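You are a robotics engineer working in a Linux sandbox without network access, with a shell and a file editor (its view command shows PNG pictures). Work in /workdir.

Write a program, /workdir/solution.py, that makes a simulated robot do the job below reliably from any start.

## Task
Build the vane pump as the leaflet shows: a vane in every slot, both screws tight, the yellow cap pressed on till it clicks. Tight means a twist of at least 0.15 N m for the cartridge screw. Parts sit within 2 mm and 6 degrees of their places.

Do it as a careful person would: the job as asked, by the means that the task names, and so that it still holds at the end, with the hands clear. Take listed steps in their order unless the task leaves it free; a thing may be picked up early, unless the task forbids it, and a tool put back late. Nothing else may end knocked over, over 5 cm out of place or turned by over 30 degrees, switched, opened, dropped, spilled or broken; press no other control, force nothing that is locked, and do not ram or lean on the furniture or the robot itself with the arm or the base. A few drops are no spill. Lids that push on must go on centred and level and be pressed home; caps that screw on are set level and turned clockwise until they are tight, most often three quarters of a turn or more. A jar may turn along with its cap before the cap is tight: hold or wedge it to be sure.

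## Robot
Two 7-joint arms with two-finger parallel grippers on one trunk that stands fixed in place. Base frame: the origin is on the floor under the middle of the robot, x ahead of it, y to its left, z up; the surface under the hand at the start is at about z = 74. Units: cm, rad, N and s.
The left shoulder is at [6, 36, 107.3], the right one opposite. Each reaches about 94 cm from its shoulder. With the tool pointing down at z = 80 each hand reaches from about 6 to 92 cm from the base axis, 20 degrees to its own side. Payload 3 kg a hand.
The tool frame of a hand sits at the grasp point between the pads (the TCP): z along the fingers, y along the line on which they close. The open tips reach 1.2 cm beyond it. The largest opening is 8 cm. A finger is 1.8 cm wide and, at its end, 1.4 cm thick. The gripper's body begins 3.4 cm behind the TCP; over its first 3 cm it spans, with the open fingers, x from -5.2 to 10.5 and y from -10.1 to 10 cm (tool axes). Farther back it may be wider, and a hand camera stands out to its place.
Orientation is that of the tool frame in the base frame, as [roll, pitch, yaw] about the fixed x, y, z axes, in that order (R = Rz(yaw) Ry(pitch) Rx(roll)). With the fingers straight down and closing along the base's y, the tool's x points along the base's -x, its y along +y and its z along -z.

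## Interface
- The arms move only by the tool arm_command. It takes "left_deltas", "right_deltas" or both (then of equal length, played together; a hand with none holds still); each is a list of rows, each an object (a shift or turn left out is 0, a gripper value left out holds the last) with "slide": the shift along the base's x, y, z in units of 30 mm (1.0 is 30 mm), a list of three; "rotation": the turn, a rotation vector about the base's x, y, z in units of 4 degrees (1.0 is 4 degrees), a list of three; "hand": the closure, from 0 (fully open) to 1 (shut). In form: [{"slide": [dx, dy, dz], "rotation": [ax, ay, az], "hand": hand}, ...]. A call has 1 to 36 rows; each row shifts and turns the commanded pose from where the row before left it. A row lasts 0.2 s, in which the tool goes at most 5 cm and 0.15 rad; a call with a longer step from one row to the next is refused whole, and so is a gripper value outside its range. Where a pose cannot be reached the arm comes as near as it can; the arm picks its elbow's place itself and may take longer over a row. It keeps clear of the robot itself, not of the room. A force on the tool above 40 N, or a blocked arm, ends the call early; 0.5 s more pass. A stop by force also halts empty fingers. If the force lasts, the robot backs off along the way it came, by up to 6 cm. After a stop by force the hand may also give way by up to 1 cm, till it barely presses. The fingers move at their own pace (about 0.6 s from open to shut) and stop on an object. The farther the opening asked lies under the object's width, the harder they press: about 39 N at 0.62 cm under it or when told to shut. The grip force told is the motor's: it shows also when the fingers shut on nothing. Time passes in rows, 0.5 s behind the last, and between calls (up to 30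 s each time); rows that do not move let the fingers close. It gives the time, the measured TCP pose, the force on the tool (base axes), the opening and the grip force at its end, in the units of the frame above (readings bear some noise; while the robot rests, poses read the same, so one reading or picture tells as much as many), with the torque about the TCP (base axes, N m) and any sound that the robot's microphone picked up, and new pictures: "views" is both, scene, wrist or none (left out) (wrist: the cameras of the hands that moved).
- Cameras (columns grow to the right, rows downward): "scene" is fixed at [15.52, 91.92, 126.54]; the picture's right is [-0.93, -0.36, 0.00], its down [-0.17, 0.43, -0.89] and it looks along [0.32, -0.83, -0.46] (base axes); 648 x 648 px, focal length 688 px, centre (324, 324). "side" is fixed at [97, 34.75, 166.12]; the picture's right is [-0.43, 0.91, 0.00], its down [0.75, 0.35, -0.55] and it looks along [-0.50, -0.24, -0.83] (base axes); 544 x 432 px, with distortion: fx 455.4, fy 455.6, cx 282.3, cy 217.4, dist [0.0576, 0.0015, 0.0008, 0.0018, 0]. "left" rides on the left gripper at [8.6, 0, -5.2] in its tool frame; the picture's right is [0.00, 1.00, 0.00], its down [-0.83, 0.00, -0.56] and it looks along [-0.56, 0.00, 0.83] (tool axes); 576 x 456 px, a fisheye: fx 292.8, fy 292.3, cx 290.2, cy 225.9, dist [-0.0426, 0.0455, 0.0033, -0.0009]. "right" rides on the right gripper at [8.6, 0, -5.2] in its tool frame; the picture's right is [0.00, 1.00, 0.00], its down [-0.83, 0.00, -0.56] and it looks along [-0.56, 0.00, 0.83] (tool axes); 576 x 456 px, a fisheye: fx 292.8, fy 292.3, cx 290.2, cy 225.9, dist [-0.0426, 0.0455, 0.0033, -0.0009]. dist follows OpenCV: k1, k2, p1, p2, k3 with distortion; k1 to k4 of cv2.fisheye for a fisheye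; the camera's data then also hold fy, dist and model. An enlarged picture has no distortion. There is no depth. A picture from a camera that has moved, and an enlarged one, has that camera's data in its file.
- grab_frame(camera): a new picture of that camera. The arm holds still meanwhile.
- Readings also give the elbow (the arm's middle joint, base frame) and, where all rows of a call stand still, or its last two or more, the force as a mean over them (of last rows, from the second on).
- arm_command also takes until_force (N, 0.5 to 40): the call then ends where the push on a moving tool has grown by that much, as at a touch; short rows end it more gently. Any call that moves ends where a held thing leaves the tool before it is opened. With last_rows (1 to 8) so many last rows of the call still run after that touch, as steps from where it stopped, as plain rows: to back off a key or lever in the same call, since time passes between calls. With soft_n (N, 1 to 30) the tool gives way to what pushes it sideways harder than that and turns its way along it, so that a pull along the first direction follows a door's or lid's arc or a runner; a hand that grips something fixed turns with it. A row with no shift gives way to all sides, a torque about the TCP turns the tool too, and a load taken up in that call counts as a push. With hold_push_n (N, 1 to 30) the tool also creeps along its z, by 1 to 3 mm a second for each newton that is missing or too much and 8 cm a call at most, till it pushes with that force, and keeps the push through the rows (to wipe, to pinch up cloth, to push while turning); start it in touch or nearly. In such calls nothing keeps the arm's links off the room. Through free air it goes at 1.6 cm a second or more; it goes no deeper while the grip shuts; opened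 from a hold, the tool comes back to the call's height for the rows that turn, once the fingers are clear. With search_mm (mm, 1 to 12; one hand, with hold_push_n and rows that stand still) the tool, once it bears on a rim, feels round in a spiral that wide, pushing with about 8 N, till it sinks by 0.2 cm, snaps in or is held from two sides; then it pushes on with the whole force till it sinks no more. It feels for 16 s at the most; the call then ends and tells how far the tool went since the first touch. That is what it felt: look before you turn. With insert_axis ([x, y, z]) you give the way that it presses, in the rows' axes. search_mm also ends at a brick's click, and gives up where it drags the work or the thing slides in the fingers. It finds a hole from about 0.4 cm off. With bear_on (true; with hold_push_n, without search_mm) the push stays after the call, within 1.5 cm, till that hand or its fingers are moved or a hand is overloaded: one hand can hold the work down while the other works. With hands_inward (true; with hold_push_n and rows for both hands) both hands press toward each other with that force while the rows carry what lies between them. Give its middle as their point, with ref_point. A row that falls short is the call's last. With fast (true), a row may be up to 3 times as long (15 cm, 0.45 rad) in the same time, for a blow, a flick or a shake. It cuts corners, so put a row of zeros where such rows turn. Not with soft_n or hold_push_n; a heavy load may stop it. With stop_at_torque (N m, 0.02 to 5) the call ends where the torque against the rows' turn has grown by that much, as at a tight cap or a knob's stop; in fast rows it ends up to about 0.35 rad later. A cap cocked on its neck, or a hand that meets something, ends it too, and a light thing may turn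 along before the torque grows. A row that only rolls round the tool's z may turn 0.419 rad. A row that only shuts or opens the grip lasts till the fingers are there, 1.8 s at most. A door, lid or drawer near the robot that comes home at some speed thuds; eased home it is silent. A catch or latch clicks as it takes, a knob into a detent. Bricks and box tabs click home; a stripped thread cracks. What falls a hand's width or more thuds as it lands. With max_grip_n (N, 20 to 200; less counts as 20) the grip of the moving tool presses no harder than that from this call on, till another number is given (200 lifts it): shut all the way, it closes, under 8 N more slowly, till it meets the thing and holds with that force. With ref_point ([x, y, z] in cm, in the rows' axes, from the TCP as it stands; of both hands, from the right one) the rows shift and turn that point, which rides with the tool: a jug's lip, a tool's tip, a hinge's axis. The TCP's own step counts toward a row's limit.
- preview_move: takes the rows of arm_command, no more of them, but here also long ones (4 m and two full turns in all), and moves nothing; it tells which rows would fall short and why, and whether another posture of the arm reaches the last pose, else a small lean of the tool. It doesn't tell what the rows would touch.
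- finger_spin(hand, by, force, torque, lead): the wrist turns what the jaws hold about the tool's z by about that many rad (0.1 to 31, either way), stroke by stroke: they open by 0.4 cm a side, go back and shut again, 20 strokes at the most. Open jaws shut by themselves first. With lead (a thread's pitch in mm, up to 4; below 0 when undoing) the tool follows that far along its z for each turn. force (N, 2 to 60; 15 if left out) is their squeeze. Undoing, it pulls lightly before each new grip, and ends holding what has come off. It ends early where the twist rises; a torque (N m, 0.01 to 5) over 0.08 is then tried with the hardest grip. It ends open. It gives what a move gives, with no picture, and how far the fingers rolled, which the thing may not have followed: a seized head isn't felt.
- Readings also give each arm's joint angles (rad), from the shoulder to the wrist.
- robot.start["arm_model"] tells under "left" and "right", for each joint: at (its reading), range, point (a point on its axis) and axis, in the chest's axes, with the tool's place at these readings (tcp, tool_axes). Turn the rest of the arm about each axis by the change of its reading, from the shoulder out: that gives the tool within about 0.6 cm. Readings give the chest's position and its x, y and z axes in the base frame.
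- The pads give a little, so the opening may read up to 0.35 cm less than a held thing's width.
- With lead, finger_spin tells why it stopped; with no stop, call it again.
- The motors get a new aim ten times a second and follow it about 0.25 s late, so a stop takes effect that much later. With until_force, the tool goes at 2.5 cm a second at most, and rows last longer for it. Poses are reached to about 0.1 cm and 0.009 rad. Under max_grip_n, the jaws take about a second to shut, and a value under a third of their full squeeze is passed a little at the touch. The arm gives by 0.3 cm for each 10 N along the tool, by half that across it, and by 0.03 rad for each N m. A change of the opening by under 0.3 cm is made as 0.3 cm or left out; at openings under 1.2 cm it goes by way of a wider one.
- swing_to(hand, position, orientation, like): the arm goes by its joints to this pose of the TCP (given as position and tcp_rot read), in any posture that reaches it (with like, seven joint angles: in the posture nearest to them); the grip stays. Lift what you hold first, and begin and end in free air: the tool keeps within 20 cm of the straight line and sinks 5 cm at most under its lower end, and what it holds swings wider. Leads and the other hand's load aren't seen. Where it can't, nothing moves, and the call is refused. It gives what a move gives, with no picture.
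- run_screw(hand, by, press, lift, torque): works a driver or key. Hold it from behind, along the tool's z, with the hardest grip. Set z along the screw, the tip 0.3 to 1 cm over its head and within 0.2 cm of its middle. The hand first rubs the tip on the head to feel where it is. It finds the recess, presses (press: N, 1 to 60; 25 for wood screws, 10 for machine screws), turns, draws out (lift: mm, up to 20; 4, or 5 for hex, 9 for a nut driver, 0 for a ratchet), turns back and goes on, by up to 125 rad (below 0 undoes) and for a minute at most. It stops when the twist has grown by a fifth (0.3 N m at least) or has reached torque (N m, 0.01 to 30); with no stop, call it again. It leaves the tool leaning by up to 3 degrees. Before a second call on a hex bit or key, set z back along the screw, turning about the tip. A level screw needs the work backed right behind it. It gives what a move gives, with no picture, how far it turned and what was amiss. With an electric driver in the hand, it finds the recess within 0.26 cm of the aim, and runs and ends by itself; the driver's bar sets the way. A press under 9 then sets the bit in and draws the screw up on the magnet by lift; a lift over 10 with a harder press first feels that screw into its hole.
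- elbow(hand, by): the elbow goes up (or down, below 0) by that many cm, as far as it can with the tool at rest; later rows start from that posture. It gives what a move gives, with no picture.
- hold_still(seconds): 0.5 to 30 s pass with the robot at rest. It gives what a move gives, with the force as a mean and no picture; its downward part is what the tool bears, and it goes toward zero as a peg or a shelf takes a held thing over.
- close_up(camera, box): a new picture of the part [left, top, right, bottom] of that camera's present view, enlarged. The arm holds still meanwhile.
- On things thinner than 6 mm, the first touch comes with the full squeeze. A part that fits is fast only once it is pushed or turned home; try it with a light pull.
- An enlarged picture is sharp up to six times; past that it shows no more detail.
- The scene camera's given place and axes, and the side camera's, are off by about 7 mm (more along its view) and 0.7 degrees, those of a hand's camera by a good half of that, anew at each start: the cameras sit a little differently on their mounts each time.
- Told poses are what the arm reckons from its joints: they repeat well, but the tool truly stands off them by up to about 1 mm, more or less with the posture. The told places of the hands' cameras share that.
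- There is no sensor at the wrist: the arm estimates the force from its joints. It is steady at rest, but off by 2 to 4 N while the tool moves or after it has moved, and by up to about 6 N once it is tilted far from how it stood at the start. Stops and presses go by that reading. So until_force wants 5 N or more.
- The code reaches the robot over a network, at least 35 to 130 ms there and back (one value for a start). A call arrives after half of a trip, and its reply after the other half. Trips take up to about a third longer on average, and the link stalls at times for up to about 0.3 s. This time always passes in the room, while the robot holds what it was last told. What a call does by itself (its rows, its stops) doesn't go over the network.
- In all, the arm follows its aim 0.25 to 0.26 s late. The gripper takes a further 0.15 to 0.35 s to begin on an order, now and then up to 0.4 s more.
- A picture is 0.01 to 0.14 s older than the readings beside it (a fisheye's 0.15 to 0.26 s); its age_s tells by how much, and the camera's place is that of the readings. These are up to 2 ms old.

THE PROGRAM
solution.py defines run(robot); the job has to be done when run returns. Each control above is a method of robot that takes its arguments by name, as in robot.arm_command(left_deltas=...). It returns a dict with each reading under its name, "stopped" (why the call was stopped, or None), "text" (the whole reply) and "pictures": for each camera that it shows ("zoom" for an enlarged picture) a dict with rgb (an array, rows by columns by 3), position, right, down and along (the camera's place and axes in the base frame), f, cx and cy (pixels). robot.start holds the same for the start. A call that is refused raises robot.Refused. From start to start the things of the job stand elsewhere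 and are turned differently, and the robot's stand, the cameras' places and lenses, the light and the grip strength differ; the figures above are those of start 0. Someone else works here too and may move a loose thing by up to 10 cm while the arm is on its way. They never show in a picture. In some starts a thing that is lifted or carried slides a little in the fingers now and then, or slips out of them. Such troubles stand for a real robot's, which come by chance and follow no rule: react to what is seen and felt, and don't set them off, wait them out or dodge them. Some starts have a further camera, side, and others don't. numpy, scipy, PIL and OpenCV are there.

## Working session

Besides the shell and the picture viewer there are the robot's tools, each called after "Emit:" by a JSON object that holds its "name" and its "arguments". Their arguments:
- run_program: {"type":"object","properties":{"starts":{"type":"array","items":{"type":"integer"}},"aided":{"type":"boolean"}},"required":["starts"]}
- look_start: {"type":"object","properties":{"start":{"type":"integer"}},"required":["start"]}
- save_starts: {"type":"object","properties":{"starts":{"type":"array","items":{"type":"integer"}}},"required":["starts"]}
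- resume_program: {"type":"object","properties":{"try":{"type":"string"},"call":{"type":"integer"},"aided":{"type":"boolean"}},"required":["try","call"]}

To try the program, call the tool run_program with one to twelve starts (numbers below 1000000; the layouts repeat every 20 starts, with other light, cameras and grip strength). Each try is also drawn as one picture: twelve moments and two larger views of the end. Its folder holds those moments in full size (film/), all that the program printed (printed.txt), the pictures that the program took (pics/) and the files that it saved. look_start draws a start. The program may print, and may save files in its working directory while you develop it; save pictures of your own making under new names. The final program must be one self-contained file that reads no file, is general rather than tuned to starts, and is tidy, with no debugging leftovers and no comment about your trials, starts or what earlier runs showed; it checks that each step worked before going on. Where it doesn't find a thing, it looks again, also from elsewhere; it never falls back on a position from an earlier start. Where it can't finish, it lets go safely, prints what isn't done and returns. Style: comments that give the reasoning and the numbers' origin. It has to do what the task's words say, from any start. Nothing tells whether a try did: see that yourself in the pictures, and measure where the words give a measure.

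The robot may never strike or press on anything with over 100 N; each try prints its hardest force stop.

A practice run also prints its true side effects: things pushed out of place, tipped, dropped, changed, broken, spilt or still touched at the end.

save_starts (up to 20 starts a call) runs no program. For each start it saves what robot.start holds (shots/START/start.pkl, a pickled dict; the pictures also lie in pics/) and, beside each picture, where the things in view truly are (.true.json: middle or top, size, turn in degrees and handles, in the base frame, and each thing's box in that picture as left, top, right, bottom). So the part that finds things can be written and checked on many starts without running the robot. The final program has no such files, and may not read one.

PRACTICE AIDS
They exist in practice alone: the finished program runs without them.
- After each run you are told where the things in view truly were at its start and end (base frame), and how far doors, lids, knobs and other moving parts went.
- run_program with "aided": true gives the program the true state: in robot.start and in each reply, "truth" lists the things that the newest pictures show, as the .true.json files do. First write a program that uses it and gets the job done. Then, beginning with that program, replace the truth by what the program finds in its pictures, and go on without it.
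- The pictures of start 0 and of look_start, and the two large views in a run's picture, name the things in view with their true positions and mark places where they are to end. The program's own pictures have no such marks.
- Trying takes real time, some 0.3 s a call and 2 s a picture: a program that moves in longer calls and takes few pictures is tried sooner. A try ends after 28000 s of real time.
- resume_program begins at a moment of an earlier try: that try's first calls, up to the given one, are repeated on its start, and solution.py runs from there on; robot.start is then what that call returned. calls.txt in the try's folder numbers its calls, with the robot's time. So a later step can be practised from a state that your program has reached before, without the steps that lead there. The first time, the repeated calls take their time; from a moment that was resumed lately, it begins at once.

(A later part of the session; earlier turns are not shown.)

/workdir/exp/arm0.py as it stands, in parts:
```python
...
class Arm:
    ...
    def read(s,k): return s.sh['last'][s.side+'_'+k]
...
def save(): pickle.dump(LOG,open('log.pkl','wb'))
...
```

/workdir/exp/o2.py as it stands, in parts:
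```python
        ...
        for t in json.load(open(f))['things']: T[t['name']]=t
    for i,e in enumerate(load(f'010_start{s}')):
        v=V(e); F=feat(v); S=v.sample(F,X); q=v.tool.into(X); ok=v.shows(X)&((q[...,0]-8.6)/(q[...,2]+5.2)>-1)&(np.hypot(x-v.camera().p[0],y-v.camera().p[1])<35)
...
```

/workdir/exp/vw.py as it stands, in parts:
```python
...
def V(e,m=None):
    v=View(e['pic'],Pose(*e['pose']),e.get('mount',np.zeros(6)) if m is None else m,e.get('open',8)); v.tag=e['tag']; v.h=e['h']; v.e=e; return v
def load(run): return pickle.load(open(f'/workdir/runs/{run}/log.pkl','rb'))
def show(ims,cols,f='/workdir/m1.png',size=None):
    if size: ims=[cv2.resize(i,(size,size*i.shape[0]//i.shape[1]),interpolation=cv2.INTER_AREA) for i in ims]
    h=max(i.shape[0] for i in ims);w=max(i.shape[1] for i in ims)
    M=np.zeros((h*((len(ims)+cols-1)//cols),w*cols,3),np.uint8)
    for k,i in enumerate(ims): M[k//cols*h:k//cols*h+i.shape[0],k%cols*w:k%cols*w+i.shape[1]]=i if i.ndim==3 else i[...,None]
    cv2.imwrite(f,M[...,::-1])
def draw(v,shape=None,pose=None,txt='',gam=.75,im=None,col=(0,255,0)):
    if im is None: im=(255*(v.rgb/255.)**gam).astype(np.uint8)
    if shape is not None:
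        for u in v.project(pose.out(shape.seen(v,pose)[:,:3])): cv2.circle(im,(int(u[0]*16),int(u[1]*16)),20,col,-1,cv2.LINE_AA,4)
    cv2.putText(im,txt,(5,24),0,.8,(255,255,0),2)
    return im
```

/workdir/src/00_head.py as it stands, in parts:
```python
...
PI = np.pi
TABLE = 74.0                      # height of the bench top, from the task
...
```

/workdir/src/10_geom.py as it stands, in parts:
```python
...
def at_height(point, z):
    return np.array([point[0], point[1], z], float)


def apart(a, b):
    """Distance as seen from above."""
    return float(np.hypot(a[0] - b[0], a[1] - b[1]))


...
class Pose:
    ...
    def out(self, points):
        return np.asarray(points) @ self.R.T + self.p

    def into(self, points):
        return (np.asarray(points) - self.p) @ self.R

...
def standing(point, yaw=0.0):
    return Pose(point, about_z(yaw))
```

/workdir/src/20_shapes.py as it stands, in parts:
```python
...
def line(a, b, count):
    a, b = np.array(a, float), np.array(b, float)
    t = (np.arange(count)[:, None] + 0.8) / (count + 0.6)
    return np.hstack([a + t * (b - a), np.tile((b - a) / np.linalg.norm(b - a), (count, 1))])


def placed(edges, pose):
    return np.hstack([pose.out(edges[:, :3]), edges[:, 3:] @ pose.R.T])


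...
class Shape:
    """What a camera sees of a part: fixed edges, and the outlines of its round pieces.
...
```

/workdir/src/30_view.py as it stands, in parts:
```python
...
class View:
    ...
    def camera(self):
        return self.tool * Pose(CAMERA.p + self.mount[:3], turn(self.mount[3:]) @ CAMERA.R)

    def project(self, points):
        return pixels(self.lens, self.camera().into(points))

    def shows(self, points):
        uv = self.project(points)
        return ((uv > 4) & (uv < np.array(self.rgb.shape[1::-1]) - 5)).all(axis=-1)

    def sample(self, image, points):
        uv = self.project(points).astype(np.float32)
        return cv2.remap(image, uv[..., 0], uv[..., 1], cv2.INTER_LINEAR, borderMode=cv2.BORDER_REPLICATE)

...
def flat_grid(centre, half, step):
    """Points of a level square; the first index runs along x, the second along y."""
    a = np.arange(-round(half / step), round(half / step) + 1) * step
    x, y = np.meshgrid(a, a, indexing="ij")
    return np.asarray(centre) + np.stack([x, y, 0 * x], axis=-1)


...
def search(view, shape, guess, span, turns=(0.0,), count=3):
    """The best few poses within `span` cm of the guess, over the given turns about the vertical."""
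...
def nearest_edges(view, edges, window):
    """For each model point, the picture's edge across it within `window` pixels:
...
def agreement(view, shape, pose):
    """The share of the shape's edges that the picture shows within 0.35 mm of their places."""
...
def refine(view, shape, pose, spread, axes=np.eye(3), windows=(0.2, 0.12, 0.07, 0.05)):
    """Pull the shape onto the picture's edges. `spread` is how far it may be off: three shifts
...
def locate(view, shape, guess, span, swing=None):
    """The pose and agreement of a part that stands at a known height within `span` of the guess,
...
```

View /workdir/m1.png

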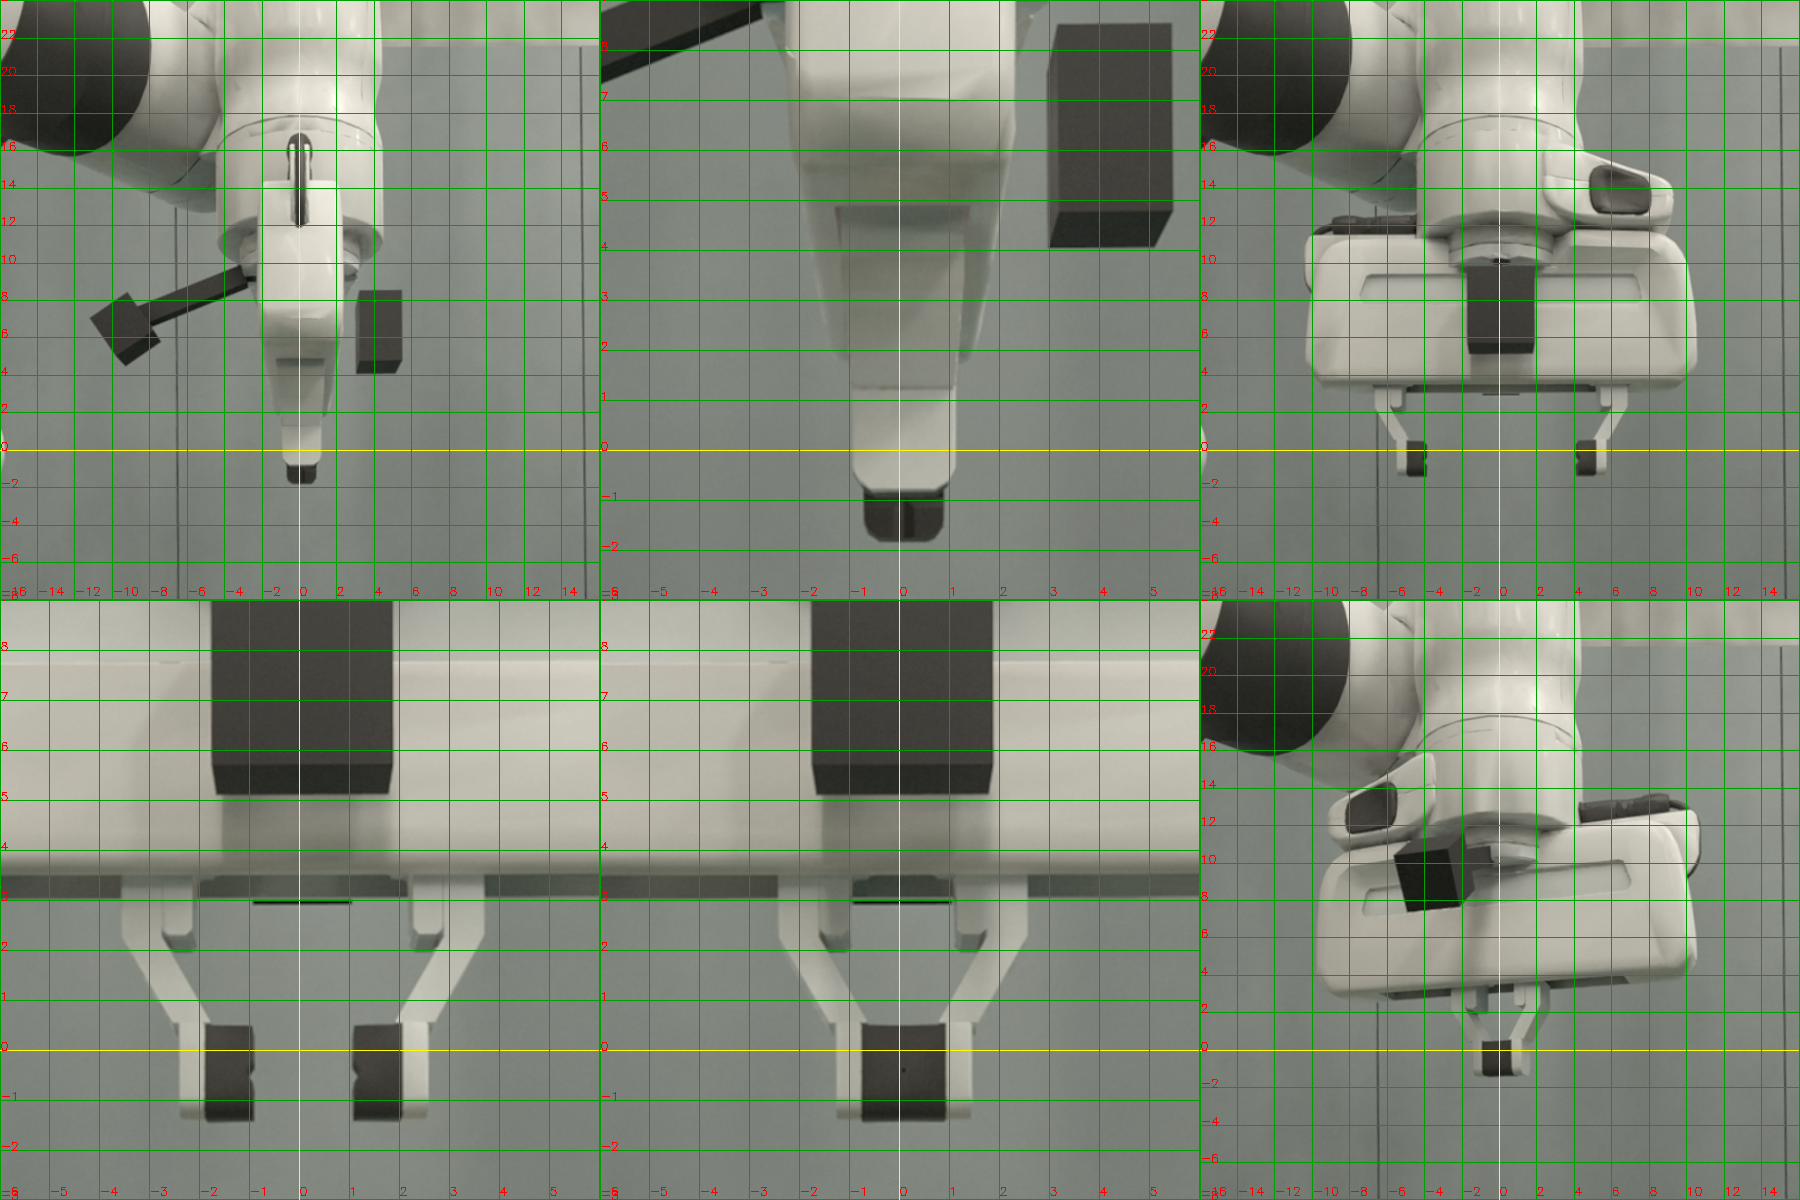

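View /workdir/m2.png

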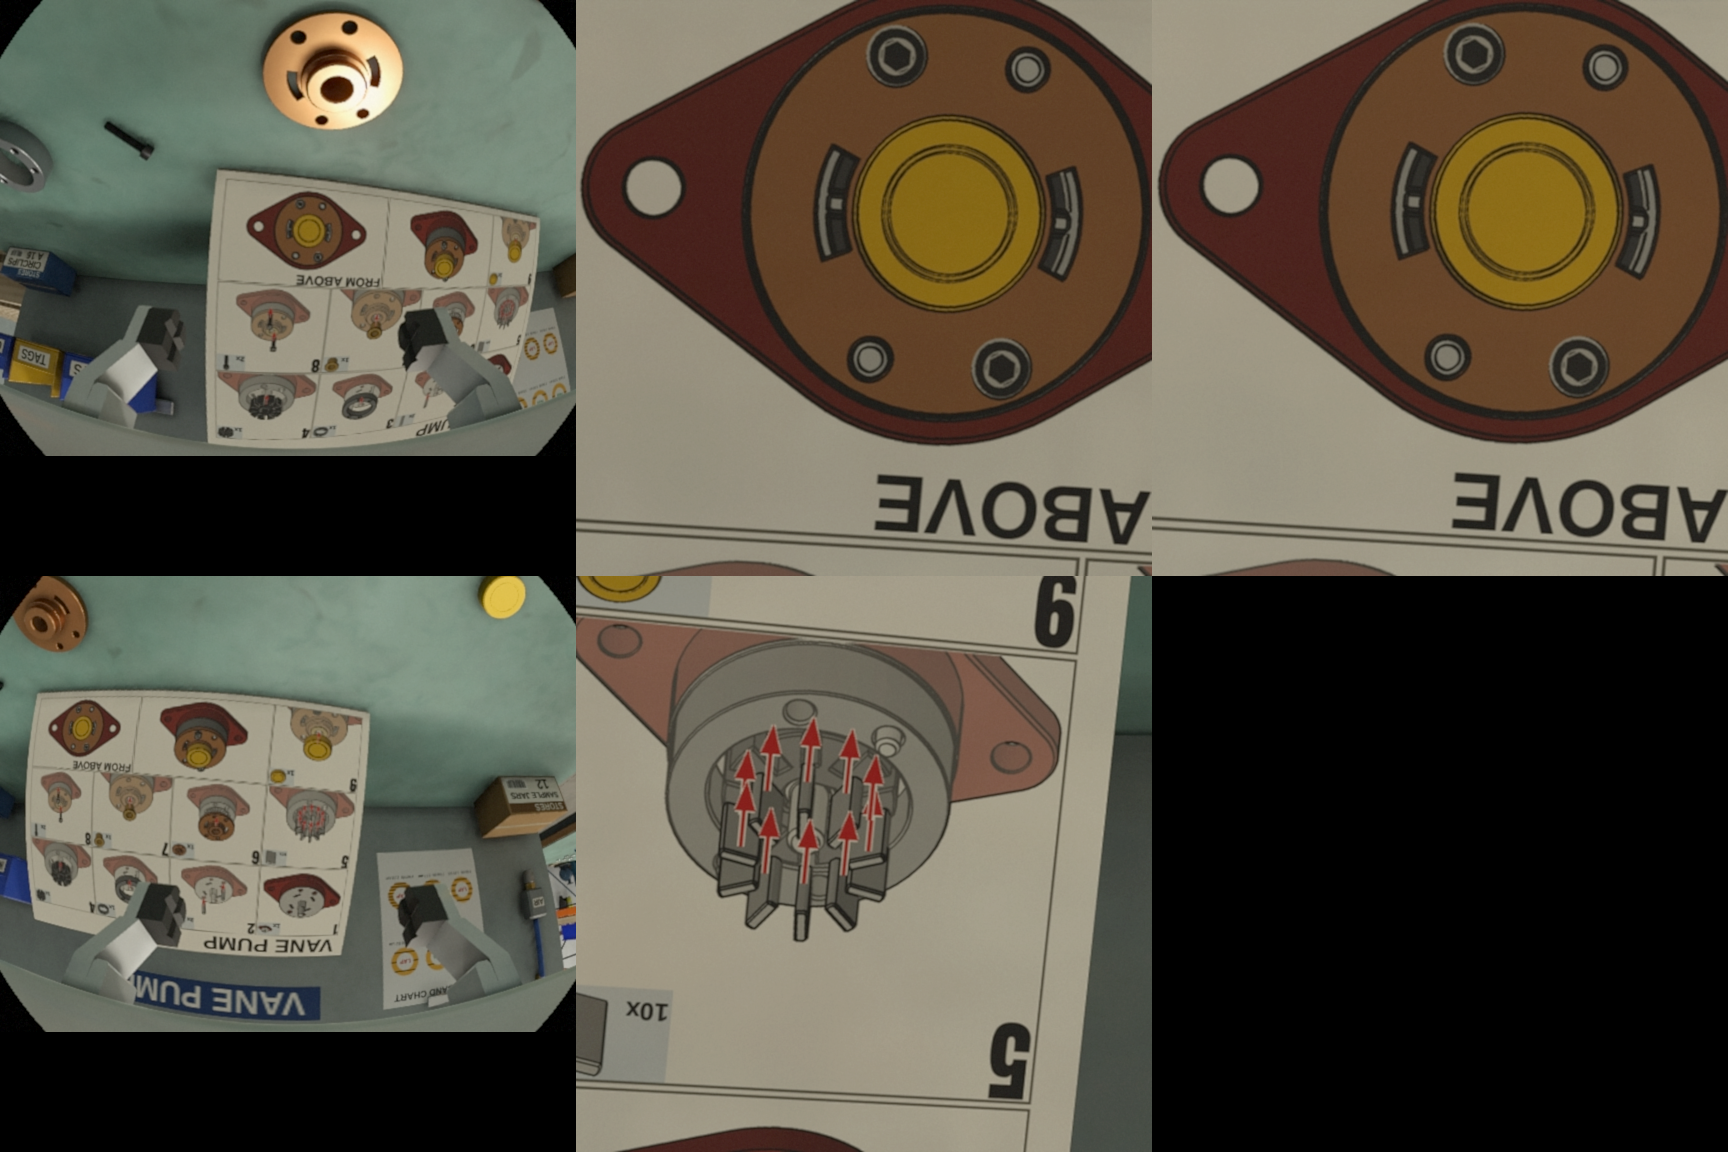

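```bash
cd /workdir
cat >> src/30_view.py <<'E'


def fit_mount(views, shape, poses):
    """The camera mount under which all views of one part agree on its pose.
    Sets the mount that the views share; returns the part's pose and the least agreement."""
    mount = views[0].mount
    middle = np.mean([pose.p for pose in poses], axis=0)
    x = np.concatenate([mount, middle[:2], [poses[0].yaw]])
    spread = np.array([0.4] * 3 + [0.008] * 3 + [9, 9, 9])         # the task's mounting errors
    for window in (3, 4, 3):
        seen = [shape.seen(view, pose) for view, pose in zip(views, poses)]
        found = [nearest_edges(view, placed(edges, pose), window)
                 for view, edges, pose in zip(views, seen, poses)]

        def misses(x):
            mount[:] = x[:6]
            pose = standing([x[6], x[7], middle[2]], x[8])
            rows = [((view.project(pose.out(edges[:, :3])) - at) * across).sum(axis=1) * weight
                    for view, edges, (at, across, weight) in zip(views, seen, found)]
            return np.concatenate(rows + [x[:6] / spread[:6]])

        x = least_squares(misses, x, loss="soft_l1", x_scale=spread, max_nfev=20).x
        mount[:] = x[:6]
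        pose = standing([x[6], x[7], middle[2]], x[8])
        poses = [refine(view, shape, pose, [0.5, 0.5, 0, 0, 0, 0.2]) for view in views]
    return pose, max(apart(pose.p, other.p) for other in poses)
E
cat > exp/t2.py <<'E'
exec(open('/workdir/exp/vw.py').read())
L=load('011_start0'); m=np.zeros(6)
Vs=[V(e,m) for e in L[9:16]]; t=time.time()
P=[];g=standing([47.1,15.4,74],1.66)
for v in Vs:
    p,q=locate(v,BODY,g,2,.2); P.append(p); print(p.p,q)
p,w=fit_mount(Vs,BODY,P); print(m,p.p,p.yaw,w,time.time()-t)
for v in Vs:
    a,q=locate(v,BODY,p,.5,0); print(a.p-p.p,round(a.yaw-p.yaw,4),q)
np.save('exp/ml0.npy',m)
ims=[]
Vs=[V(e,m) for e in L[16:19]]
for h in(1.0,1.2,1.4,1.6,1.8):
  for r in (2.0,2.1):
    S=Shape([arc(r,h,48)]); o=[locate(v,S,standing([58.5,43.5,74]),2) for v in Vs]; print(h,r,[(p.p[:2].round(2).tolist(),round(q,2)) for p,q in o])
def rect(v,c,half,st=.5):
    g=flat_grid(c,half,half/300)[::-1,::-1]; im=(255*(v.sample(v.rgb,g)/255.)**.75).astype(np.uint8)
    for k in np.arange(-int(half/st),int(half/st)+1)*st:
        u=int(300-k/half*300); cv2.line(im,(u,0),(u,12),(255,0,0)); cv2.line(im,(0,u),(12,u),(255,0,0)); cv2.line(im,(u,295),(u,305),(255,0,0));cv2.line(im,(295,u),(305,u),(255,0,0))
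    return im
ims=[rect(V(e,m),[47,36,76.7],1.5,.2) for e in L[19:22]]+[rect(V(L[22],m),[47,36,75.7],12,1)]
ims.append(cv2.resize(L[24]['pic']['rgb'][120:300,220:400],(600,600),interpolation=cv2.INTER_CUBIC))
ims.append(draw(Vs[0]))
show(ims,3)
E
python3 exp/t2.py
```

```text
[47.057 15.516 74.   ] 0.36973071098327637
[47.221 15.451 74.   ] 0.30959782004356384
[47.173 15.267 74.   ] 0.37989377975463867
[47.001 15.29  74.   ] 0.37268373370170593
[46.78  15.441 74.   ] 0.37913021445274353
[46.917 15.691 74.   ] 0.44805195927619934
[47.006 15.453 74.   ] 0.2541229724884033
[-0.249 -0.07   0.359  0.005 -0.006 -0.001] [47.114 15.38  74.   ] 1.6633631877665926 0.022141064402700448 0.9996466636657715
[0.004 0.001 0.   ] -0.0001 0.9649953842163086
[ 0.004 -0.018  0.   ] -0.0007 0.8505978584289551
[-0.001  0.022  0.   ] 0.0006 0.800718367099762
[-0.004 -0.018  0.   ] 0.0002 1.0
[ 0.006 -0.009  0.   ] -0.0002 0.6994527578353882
[0.002 0.011 0.   ] -0.0 0.9935064911842346
[-0.01   0.008  0.   ] -0.0009 0.9204839468002319
1.0 2.0 [([58.14, 44.03], 0.6), ([58.69, 44.61], 0.61), ([59.26, 44.08], 0.62)]
1.0 2.1 [([58.93, 44.08], 1.0), ([58.76, 43.99], 0.51), ([58.52, 44.13], 0.73)]
1.2 2.0 [([58.72, 44.06], 0.42), ([58.7, 44.69], 0.6), ([59.35, 44.08], 0.61)]
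1.2 2.1 [([58.74, 44.02], 0.71), ([58.73, 44.1], 0.69), ([58.72, 44.14], 0.73)]
1.4 2.0 [([58.62, 44.06], 0.73), ([58.68, 44.12], 0.58), ([58.76, 44.08], 0.54)]
1.4 2.1 [([58.57, 44.05], 1.0), ([58.69, 44.22], 1.0), ([58.85, 44.1], 1.0)]
1.6 2.0 [([58.52, 44.05], 1.0), ([58.71, 44.27], 0.75), ([58.91, 44.11], 0.75)]
1.6 2.1 [([58.47, 44.02], 0.52), ([58.7, 44.3], 0.5), ([58.95, 44.06], 0.52)]
1.8 2.0 [([58.3, 44.07], 0.69), ([58.72, 44.47], 0.71), ([59.1, 44.12], 0.75)]
1.8 2.1 [([58.31, 43.96], 0.43), ([58.69, 44.55], 0.4), ([59.08, 44.02], 0.42)]
```

View /workdir/m1.png

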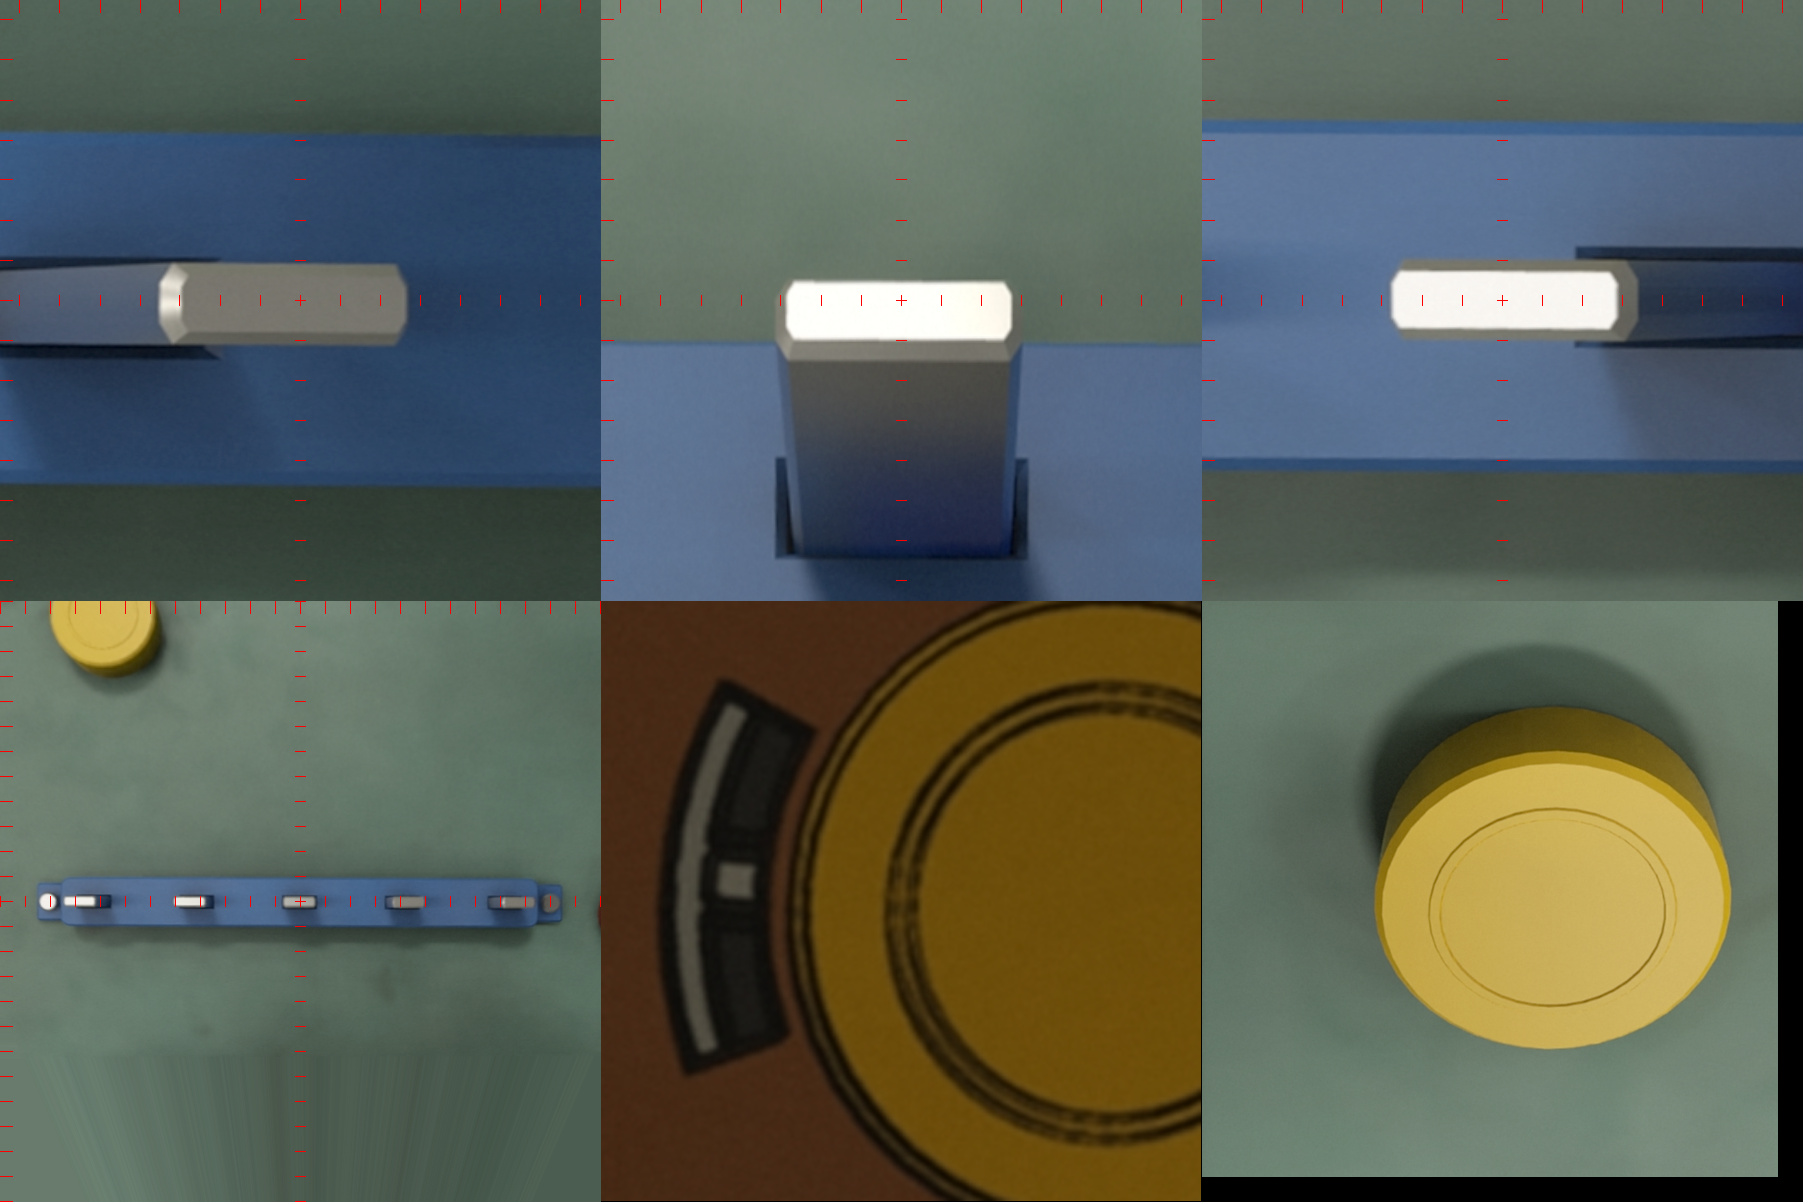

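```bash
cd /workdir
cat > src/40_survey.py <<'E'


# ---------------------------------------------------------------- finding things on the bench

CELL = 0.25                       # cm per cell of the maps; a screw is three cells wide

# kind: colour, height at which it shows, core (half length, half width), distances from the core
# (where the colour begins, where it ends, where it is surely over) and the share that it fills.
SPOTS = {
    "body": ("red", 1.5, (0, 0), (4.6, 7.0, 8.6), 0.4),
    "plate": ("warm", 0.8, (0, 0), (1.5, 4.0, 5.0), 0.85),
    "ring": ("grey", 1.7, (0, 0), (3.2, 4.2, 5.3), 0.95),
    "rotor": ("grey", 1.5, (0, 0), (1.0, 2.4, 3.5), 0.95),
    "cap": ("warm", 1.0, (0, 0), (0, 1.9, 2.8), 1),
    "bush": ("warm", 1.7, (0, 0), (0.5, 1.2, 1.9), 0.85),
    "screw": ("dark", 0.5, (1.9, 0), (0, 0.3, 1.0), 1),
    "key": ("orange", 10.0, (2.6, 0), (0, 0.6, 1.5), 1),
    "pin rack": ("blue", 1.8, (7.0, 0.1), (0, 1.1, 2.1), 0.9),
    "vane rack": ("blue", 1.3, (9.0, 0), (0, 0.8, 1.5), 0.8),
}


def ramp(x, low, high):
    return np.clip((x - low) / (high - low), 0, 1)


def disc(radius):
    return cv2.getStructuringElement(cv2.MORPH_ELLIPSE, (2 * int(radius / CELL) + 1,) * 2)


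def colours(view):
    """How far each pixel is of each colour, 0 to 1. Log ratios of the channels, less those of the
    green bench in the same picture, don't depend on the light, the shade or the camera's cast."""
    log = np.log(cv2.GaussianBlur(view.rgb.astype(np.float32), (0, 0), 0.8) + 8)
    green, blue = log[..., 1] - log[..., 0], log[..., 2] - log[..., 1]
    sample = (green > 0.14) & (blue < 0.15) & (view.rgb[..., 1] > 50)
    if sample.any():
        green, blue = green - np.median(green[sample]), blue - np.median(blue[sample])
    around = np.log(cv2.medianBlur(np.ascontiguousarray(view.rgb[..., 1]), 41) + 8.0, dtype=np.float32)
    bluish, reddish = ramp(blue, 0.2, 0.35), ramp(-green, 0.45, 0.6)
    dark = ramp(around - log.max(axis=2), 0.45, 0.85) * (1 - bluish)
    yellowish, fiery = ramp(-blue, 0.1, 0.22), ramp(-green, 0.8, 0.9)
    pale = ramp(-green, 0.08, 0.15)
    return {"bench": (1 - pale) * (1 - yellowish) * (1 - ramp(blue, 0.08, 0.16)) * (1 - dark),
            "grey": np.maximum(pale * (1 - yellowish) * (1 - reddish) * (1 - bluish), dark),
            "warm": yellowish * (1 - fiery), "orange": yellowish * fiery,
            "red": reddish * (1 - yellowish), "blue": bluish, "dark": dark}


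def in_sight(view, points):
    """The fingers show beyond 45 degrees from the tool's axis, and the fisheye's corners are black."""
    ray = view.tool.into(points) - CAMERA.p
    ahead = view.camera().into(points)
    return (view.shows(points) & (ray[..., 0] > -ray[..., 2])
            & (ahead[..., 2] > 0.55 * np.linalg.norm(ahead, axis=-1)))


def core_distance(half, core, angle):
    a = np.arange(-half, half + 1) * CELL
    x, y = np.meshgrid(a, a, indexing="ij")
    u, v = x * np.cos(angle) + y * np.sin(angle), y * np.cos(angle) - x * np.sin(angle)
    return np.hypot(np.maximum(abs(u) - core[0], 0), np.maximum(abs(v) - core[1], 0))


def mean_over(image, mask):
    return cv2.filter2D(image, -1, (mask / mask.sum()).astype(np.float32), borderType=cv2.BORDER_CONSTANT)


def spots(view, kinds):
    """(score, kind, pose) of whatever in a wide picture has the colour and the outline of a kind."""
    maps, eye, found = colours(view), view.camera().p, []
    height = eye[2] - TABLE
    ground = flat_grid(at_height(eye, TABLE), min(34, 1.2 * height), CELL)
    # Floor and leaflet (with its drawings of the same parts) are wider than any part: 14 cm tells.
    other = (view.sample(maps["bench"], ground) < 0.5) | ~in_sight(view, ground)
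    wide = cv2.morphologyEx(other.astype(np.uint8), cv2.MORPH_OPEN, disc(7))
    for kind in kinds:
        colour, z, core, (start, end, over), fill = SPOTS[kind]
        grid = eye + (ground - eye) * (height - z) / height
        grid[..., :2] = ground[..., :2]
        below = (ground[..., :2] - eye[:2]) * height / (height - z) / CELL + len(ground) // 2
        clear = 1 - cv2.remap(wide, *below[..., ::-1].astype(np.float32).transpose(2, 0, 1),
                              cv2.INTER_NEAREST, borderValue=1)
        image = (view.sample(maps[colour], grid) * clear).astype(np.float32)
        half = int((core[0] + over + 1) / CELL)
        angles = np.arange(0, PI, 0.7 / core[0]) if core[0] else [0.0]
        scores = []
        for angle in angles:
            d = core_distance(half, core, angle)
            beside = mean_over(image, (d > over) & (d < over + 0.8))
            if start > 2:
                beside += mean_over(image, d < start - 1.5)
            scores.append(mean_over(image, (d >= start) & (d <= end)) / fill - beside)
        score = np.max(scores, axis=0)
        for i, j in np.argwhere((score == cv2.dilate(score, disc(2))) & (score > 0.45)):
            if min(i, j) < half or max(i, j) >= len(score) - half:
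                continue
            # The colour's middle and long axis are finer than the steps of the search.
            d = core_distance(half, core, angles[int(np.argmax([s[i, j] for s in scores]))])
            window = (slice(i - half, i + half + 1), slice(j - half, j + half + 1))
            if not in_sight(view, grid[window][d < over]).all():
                continue
            points, weights = grid[window][d < over][:, :2], image[window][d < over]
            middle = np.average(points, axis=0, weights=weights)
            axis = np.linalg.eigh(np.cov(points.T, aweights=weights))[1][:, 1]
            slant = apart(middle, eye) / height
            found.append((min(score[i, j], 1) - 0.3 * slant ** 2, kind,
                          standing(at_height(middle, TABLE), np.arctan2(axis[1], axis[0]))))
    return found


MAP = flat_grid((60, 0, TABLE), 70, CELL)[100:-100]            # x from 15 to 105, y to 70 each way


def bench_map(views):
    """Where any view shows the bare bench, and where the views show something else."""
    bench, seen = np.zeros((2, *MAP.shape[:2]), bool)
    for view in views:
        sight = in_sight(view, MAP)
        bench |= sight & (view.sample(colours(view)["bench"], MAP) > 0.5)
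        seen |= sight
    return bench, seen & ~bench


LEAFLET_WIDE, LEAFLET_DEEP, LEAFLET_TALL = 44.0, 13.0, 28.0


def find_leaflet(bench, other):
    """The middle of the leaflet's lower edge, x pointing away from the robot; None if none stands near."""
    image = (other * 1.0 - bench)[::2, ::2].astype(np.float32)
    a = np.arange(-54, 55) * 2 * CELL
    x, y = np.meshgrid(a, a, indexing="ij")
    best = (1.2, None)
    for angle in np.radians(np.arange(-44, 45, 2)):
        u, v = x * np.cos(angle) + y * np.sin(angle), abs(y * np.cos(angle) - x * np.sin(angle))
        board = (u > 0) & (u < 2) & (v < LEAFLET_WIDE / 2)
        before = (abs(u) < 2) & (v < LEAFLET_WIDE / 2 + 3) & ~board
        score = mean_over(image, board) - mean_over(image, before)
        if score.max() > best[0]:
            i, j = np.unravel_index(score.argmax(), score.shape)
            best = (score.max(), standing(MAP[2 * i, 2 * j], angle))
    return best[1]
E
cat > exp/t3.py <<'E'
exec(open('/workdir/exp/vw.py').read())
ims=[]
for s in range(10):
    Vs=[V(e) for e in load(f'010_start{s}')]; t=time.time()
    F=sorted([f for v in Vs for f in spots(v,SPOTS)],key=lambda f:-f[0]); K=[]
    for f in F:
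        if all(apart(f[2].p,g[2].p)>2.5 for g in K): K.append(f)
    t1=time.time()-t
    b,o=bench_map(Vs); lf=find_leaflet(b,o)
    print(s,round(t1,1),round(time.time()-t,1),lf and (lf.p,lf.yaw),' '.join(f"{k}:{q:.2f}" for q,k,p in sorted(K,key=lambda f:f[1])))
    im=np.dstack([o*200,b*120,b*0]).astype(np.uint8)[::-1,::-1].copy()
    px=lambda p:(int((70-p[1])*4),int((105-p[0])*4))
    for q,k,p in K: cv2.line(im,px(p.out([-2,0,0])),px(p.out([2,0,0])),(255,255,255)); cv2.putText(im,k,px(p.p+[3,0,0]),0,.4,(255,255,0))
    if lf: cv2.line(im,px(lf.out([0,-22,0])),px(lf.out([0,22,0])),(255,255,255))
    ims.append(im)
show(ims[:9],3)
E
python3 exp/t3.py
```

```text
0 7.9 8.7 (array([45.5, 25.5, 74. ]), 0.0) body:0.79 body:0.36 bush:0.99 bush:0.58 bush:0.58 bush:0.58 bush:0.57 bush:0.49 bush:0.42 bush:0.40 bush:0.30 cap:1.00 key:0.98 pin rack:1.00 plate:0.98 ring:0.97 rotor:0.99 rotor:0.69 rotor:0.64 rotor:0.58 rotor:0.56 rotor:0.53 rotor:0.52 rotor:0.48 rotor:0.48 rotor:0.41 screw:0.88 screw:0.78 screw:0.73 screw:0.73 screw:0.73 screw:0.67 screw:0.66 screw:0.64 screw:0.59 screw:0.59 screw:0.52 screw:0.50 screw:0.41 vane rack:0.98 vane rack:0.98
1 7.6 8.3 None body:0.63 bush:0.99 bush:0.55 cap:1.00 key:1.00 pin rack:0.98 ring:0.95 rotor:0.98 rotor:0.49 rotor:0.42 screw:0.89 screw:0.85 screw:0.50 vane rack:1.00 vane rack:0.98
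2 7.5 8.3 None body:0.82 body:0.74 body:0.37 bush:0.98 bush:0.65 bush:0.62 bush:0.61 bush:0.61 bush:0.52 bush:0.50 bush:0.50 bush:0.42 bush:0.28 cap:0.99 key:0.96 pin rack:0.98 pin rack:0.86 pin rack:0.86 plate:0.99 ring:0.97 rotor:0.99 rotor:0.63 rotor:0.58 rotor:0.58 screw:0.90 screw:0.87 screw:0.68 screw:0.66 screw:0.65 screw:0.63 screw:0.63 screw:0.62 screw:0.56 screw:0.55 screw:0.54 screw:0.46 screw:0.44 screw:0.40 vane rack:0.98 vane rack:0.97
3 7.3 8.1 (array([69. ,  8.5, 74. ]), -0.06981317007977318) body:0.92 body:0.81 body:0.80 body:0.65 bush:0.99 bush:0.83 bush:0.61 bush:0.61 bush:0.60 bush:0.60 bush:0.51 bush:0.41 bush:0.36 cap:0.99 key:0.96 pin rack:0.86 pin rack:0.84 plate:1.00 ring:0.98 rotor:1.00 rotor:0.61 rotor:0.60 rotor:0.52 rotor:0.47 rotor:0.44 rotor:0.40 screw:0.96 screw:0.91 screw:0.87 screw:0.72 screw:0.65 vane rack:0.98 vane rack:0.98 vane rack:0.97
4 7.6 8.3 (array([68.5, 21. , 74. ]), 0.06981317007977318) body:0.85 body:0.74 bush:0.98 bush:0.80 bush:0.79 bush:0.66 bush:0.64 bush:0.62 bush:0.51 bush:0.47 bush:0.43 bush:0.35 cap:0.98 key:0.97 pin rack:1.00 pin rack:0.79 plate:1.00 plate:0.33 ring:0.85 rotor:0.99 rotor:0.73 rotor:0.71 rotor:0.60 rotor:0.54 rotor:0.36 screw:0.92 screw:0.83 screw:0.78 screw:0.71 screw:0.57 screw:0.56 screw:0.51 screw:0.49 vane rack:0.99 vane rack:0.97
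5 7.0 7.6 (array([56.5, 16. , 74. ]), 0.0) body:0.69 body:0.56 bush:0.69 bush:0.66 bush:0.56 bush:0.55 bush:0.52 bush:0.51 bush:0.48 bush:0.46 bush:0.38 bush:0.36 bush:0.35 key:0.93 pin rack:0.83 rotor:0.89 rotor:0.62 rotor:0.50 rotor:0.48 screw:0.92 screw:0.85 screw:0.81 vane rack:0.99 vane rack:0.98 vane rack:0.97
6 7.0 7.7 (array([67.5,  1.5, 74. ]), 0.17453292519943292) body:0.92 body:0.68 bush:0.99 bush:0.59 bush:0.59 bush:0.58 bush:0.58 bush:0.51 bush:0.48 bush:0.45 cap:1.00 key:0.95 pin rack:1.00 plate:0.98 ring:0.97 rotor:0.99 rotor:0.49 rotor:0.44 rotor:0.39 rotor:0.39 rotor:0.38 rotor:0.34 screw:0.95 screw:0.86 screw:0.78 screw:0.66 screw:0.61 screw:0.51 vane rack:0.97 vane rack:0.96
7 7.1 7.8 (array([68.,  3., 74.]), 0.1047197551196598) body:0.81 body:0.75 body:0.38 body:0.38 bush:0.97 bush:0.61 bush:0.61 bush:0.61 bush:0.61 bush:0.36 cap:1.00 key:0.97 plate:1.00 ring:0.97 rotor:0.97 rotor:0.67 rotor:0.62 rotor:0.48 rotor:0.47 rotor:0.45 rotor:0.44 rotor:0.38 screw:0.92 screw:0.86 screw:0.79 screw:0.69 screw:0.52 screw:0.45 vane rack:1.00 vane rack:0.99 vane rack:0.97
8 6.9 7.5 None body:0.90 bush:0.98 bush:0.61 bush:0.61 bush:0.61 bush:0.60 bush:0.52 cap:0.98 key:0.97 pin rack:0.96 plate:1.00 ring:0.98 rotor:0.97 rotor:0.54 rotor:0.48 rotor:0.44 screw:0.87 screw:0.83 screw:0.82 screw:0.74 screw:0.68 vane rack:0.99 vane rack:0.98
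9 7.2 7.9 (array([56., 11., 74.]), 0.0) bush:0.98 bush:0.77 bush:0.73 bush:0.57 key:0.99 pin rack:0.97 ring:0.98 rotor:0.97 rotor:0.56 rotor:0.48 rotor:0.48 rotor:0.48 rotor:0.48 rotor:0.46 rotor:0.40 screw:0.96 screw:0.91 screw:0.78 screw:0.74 screw:0.71 screw:0.53 screw:0.45 vane rack:1.00 vane rack:0.99
```

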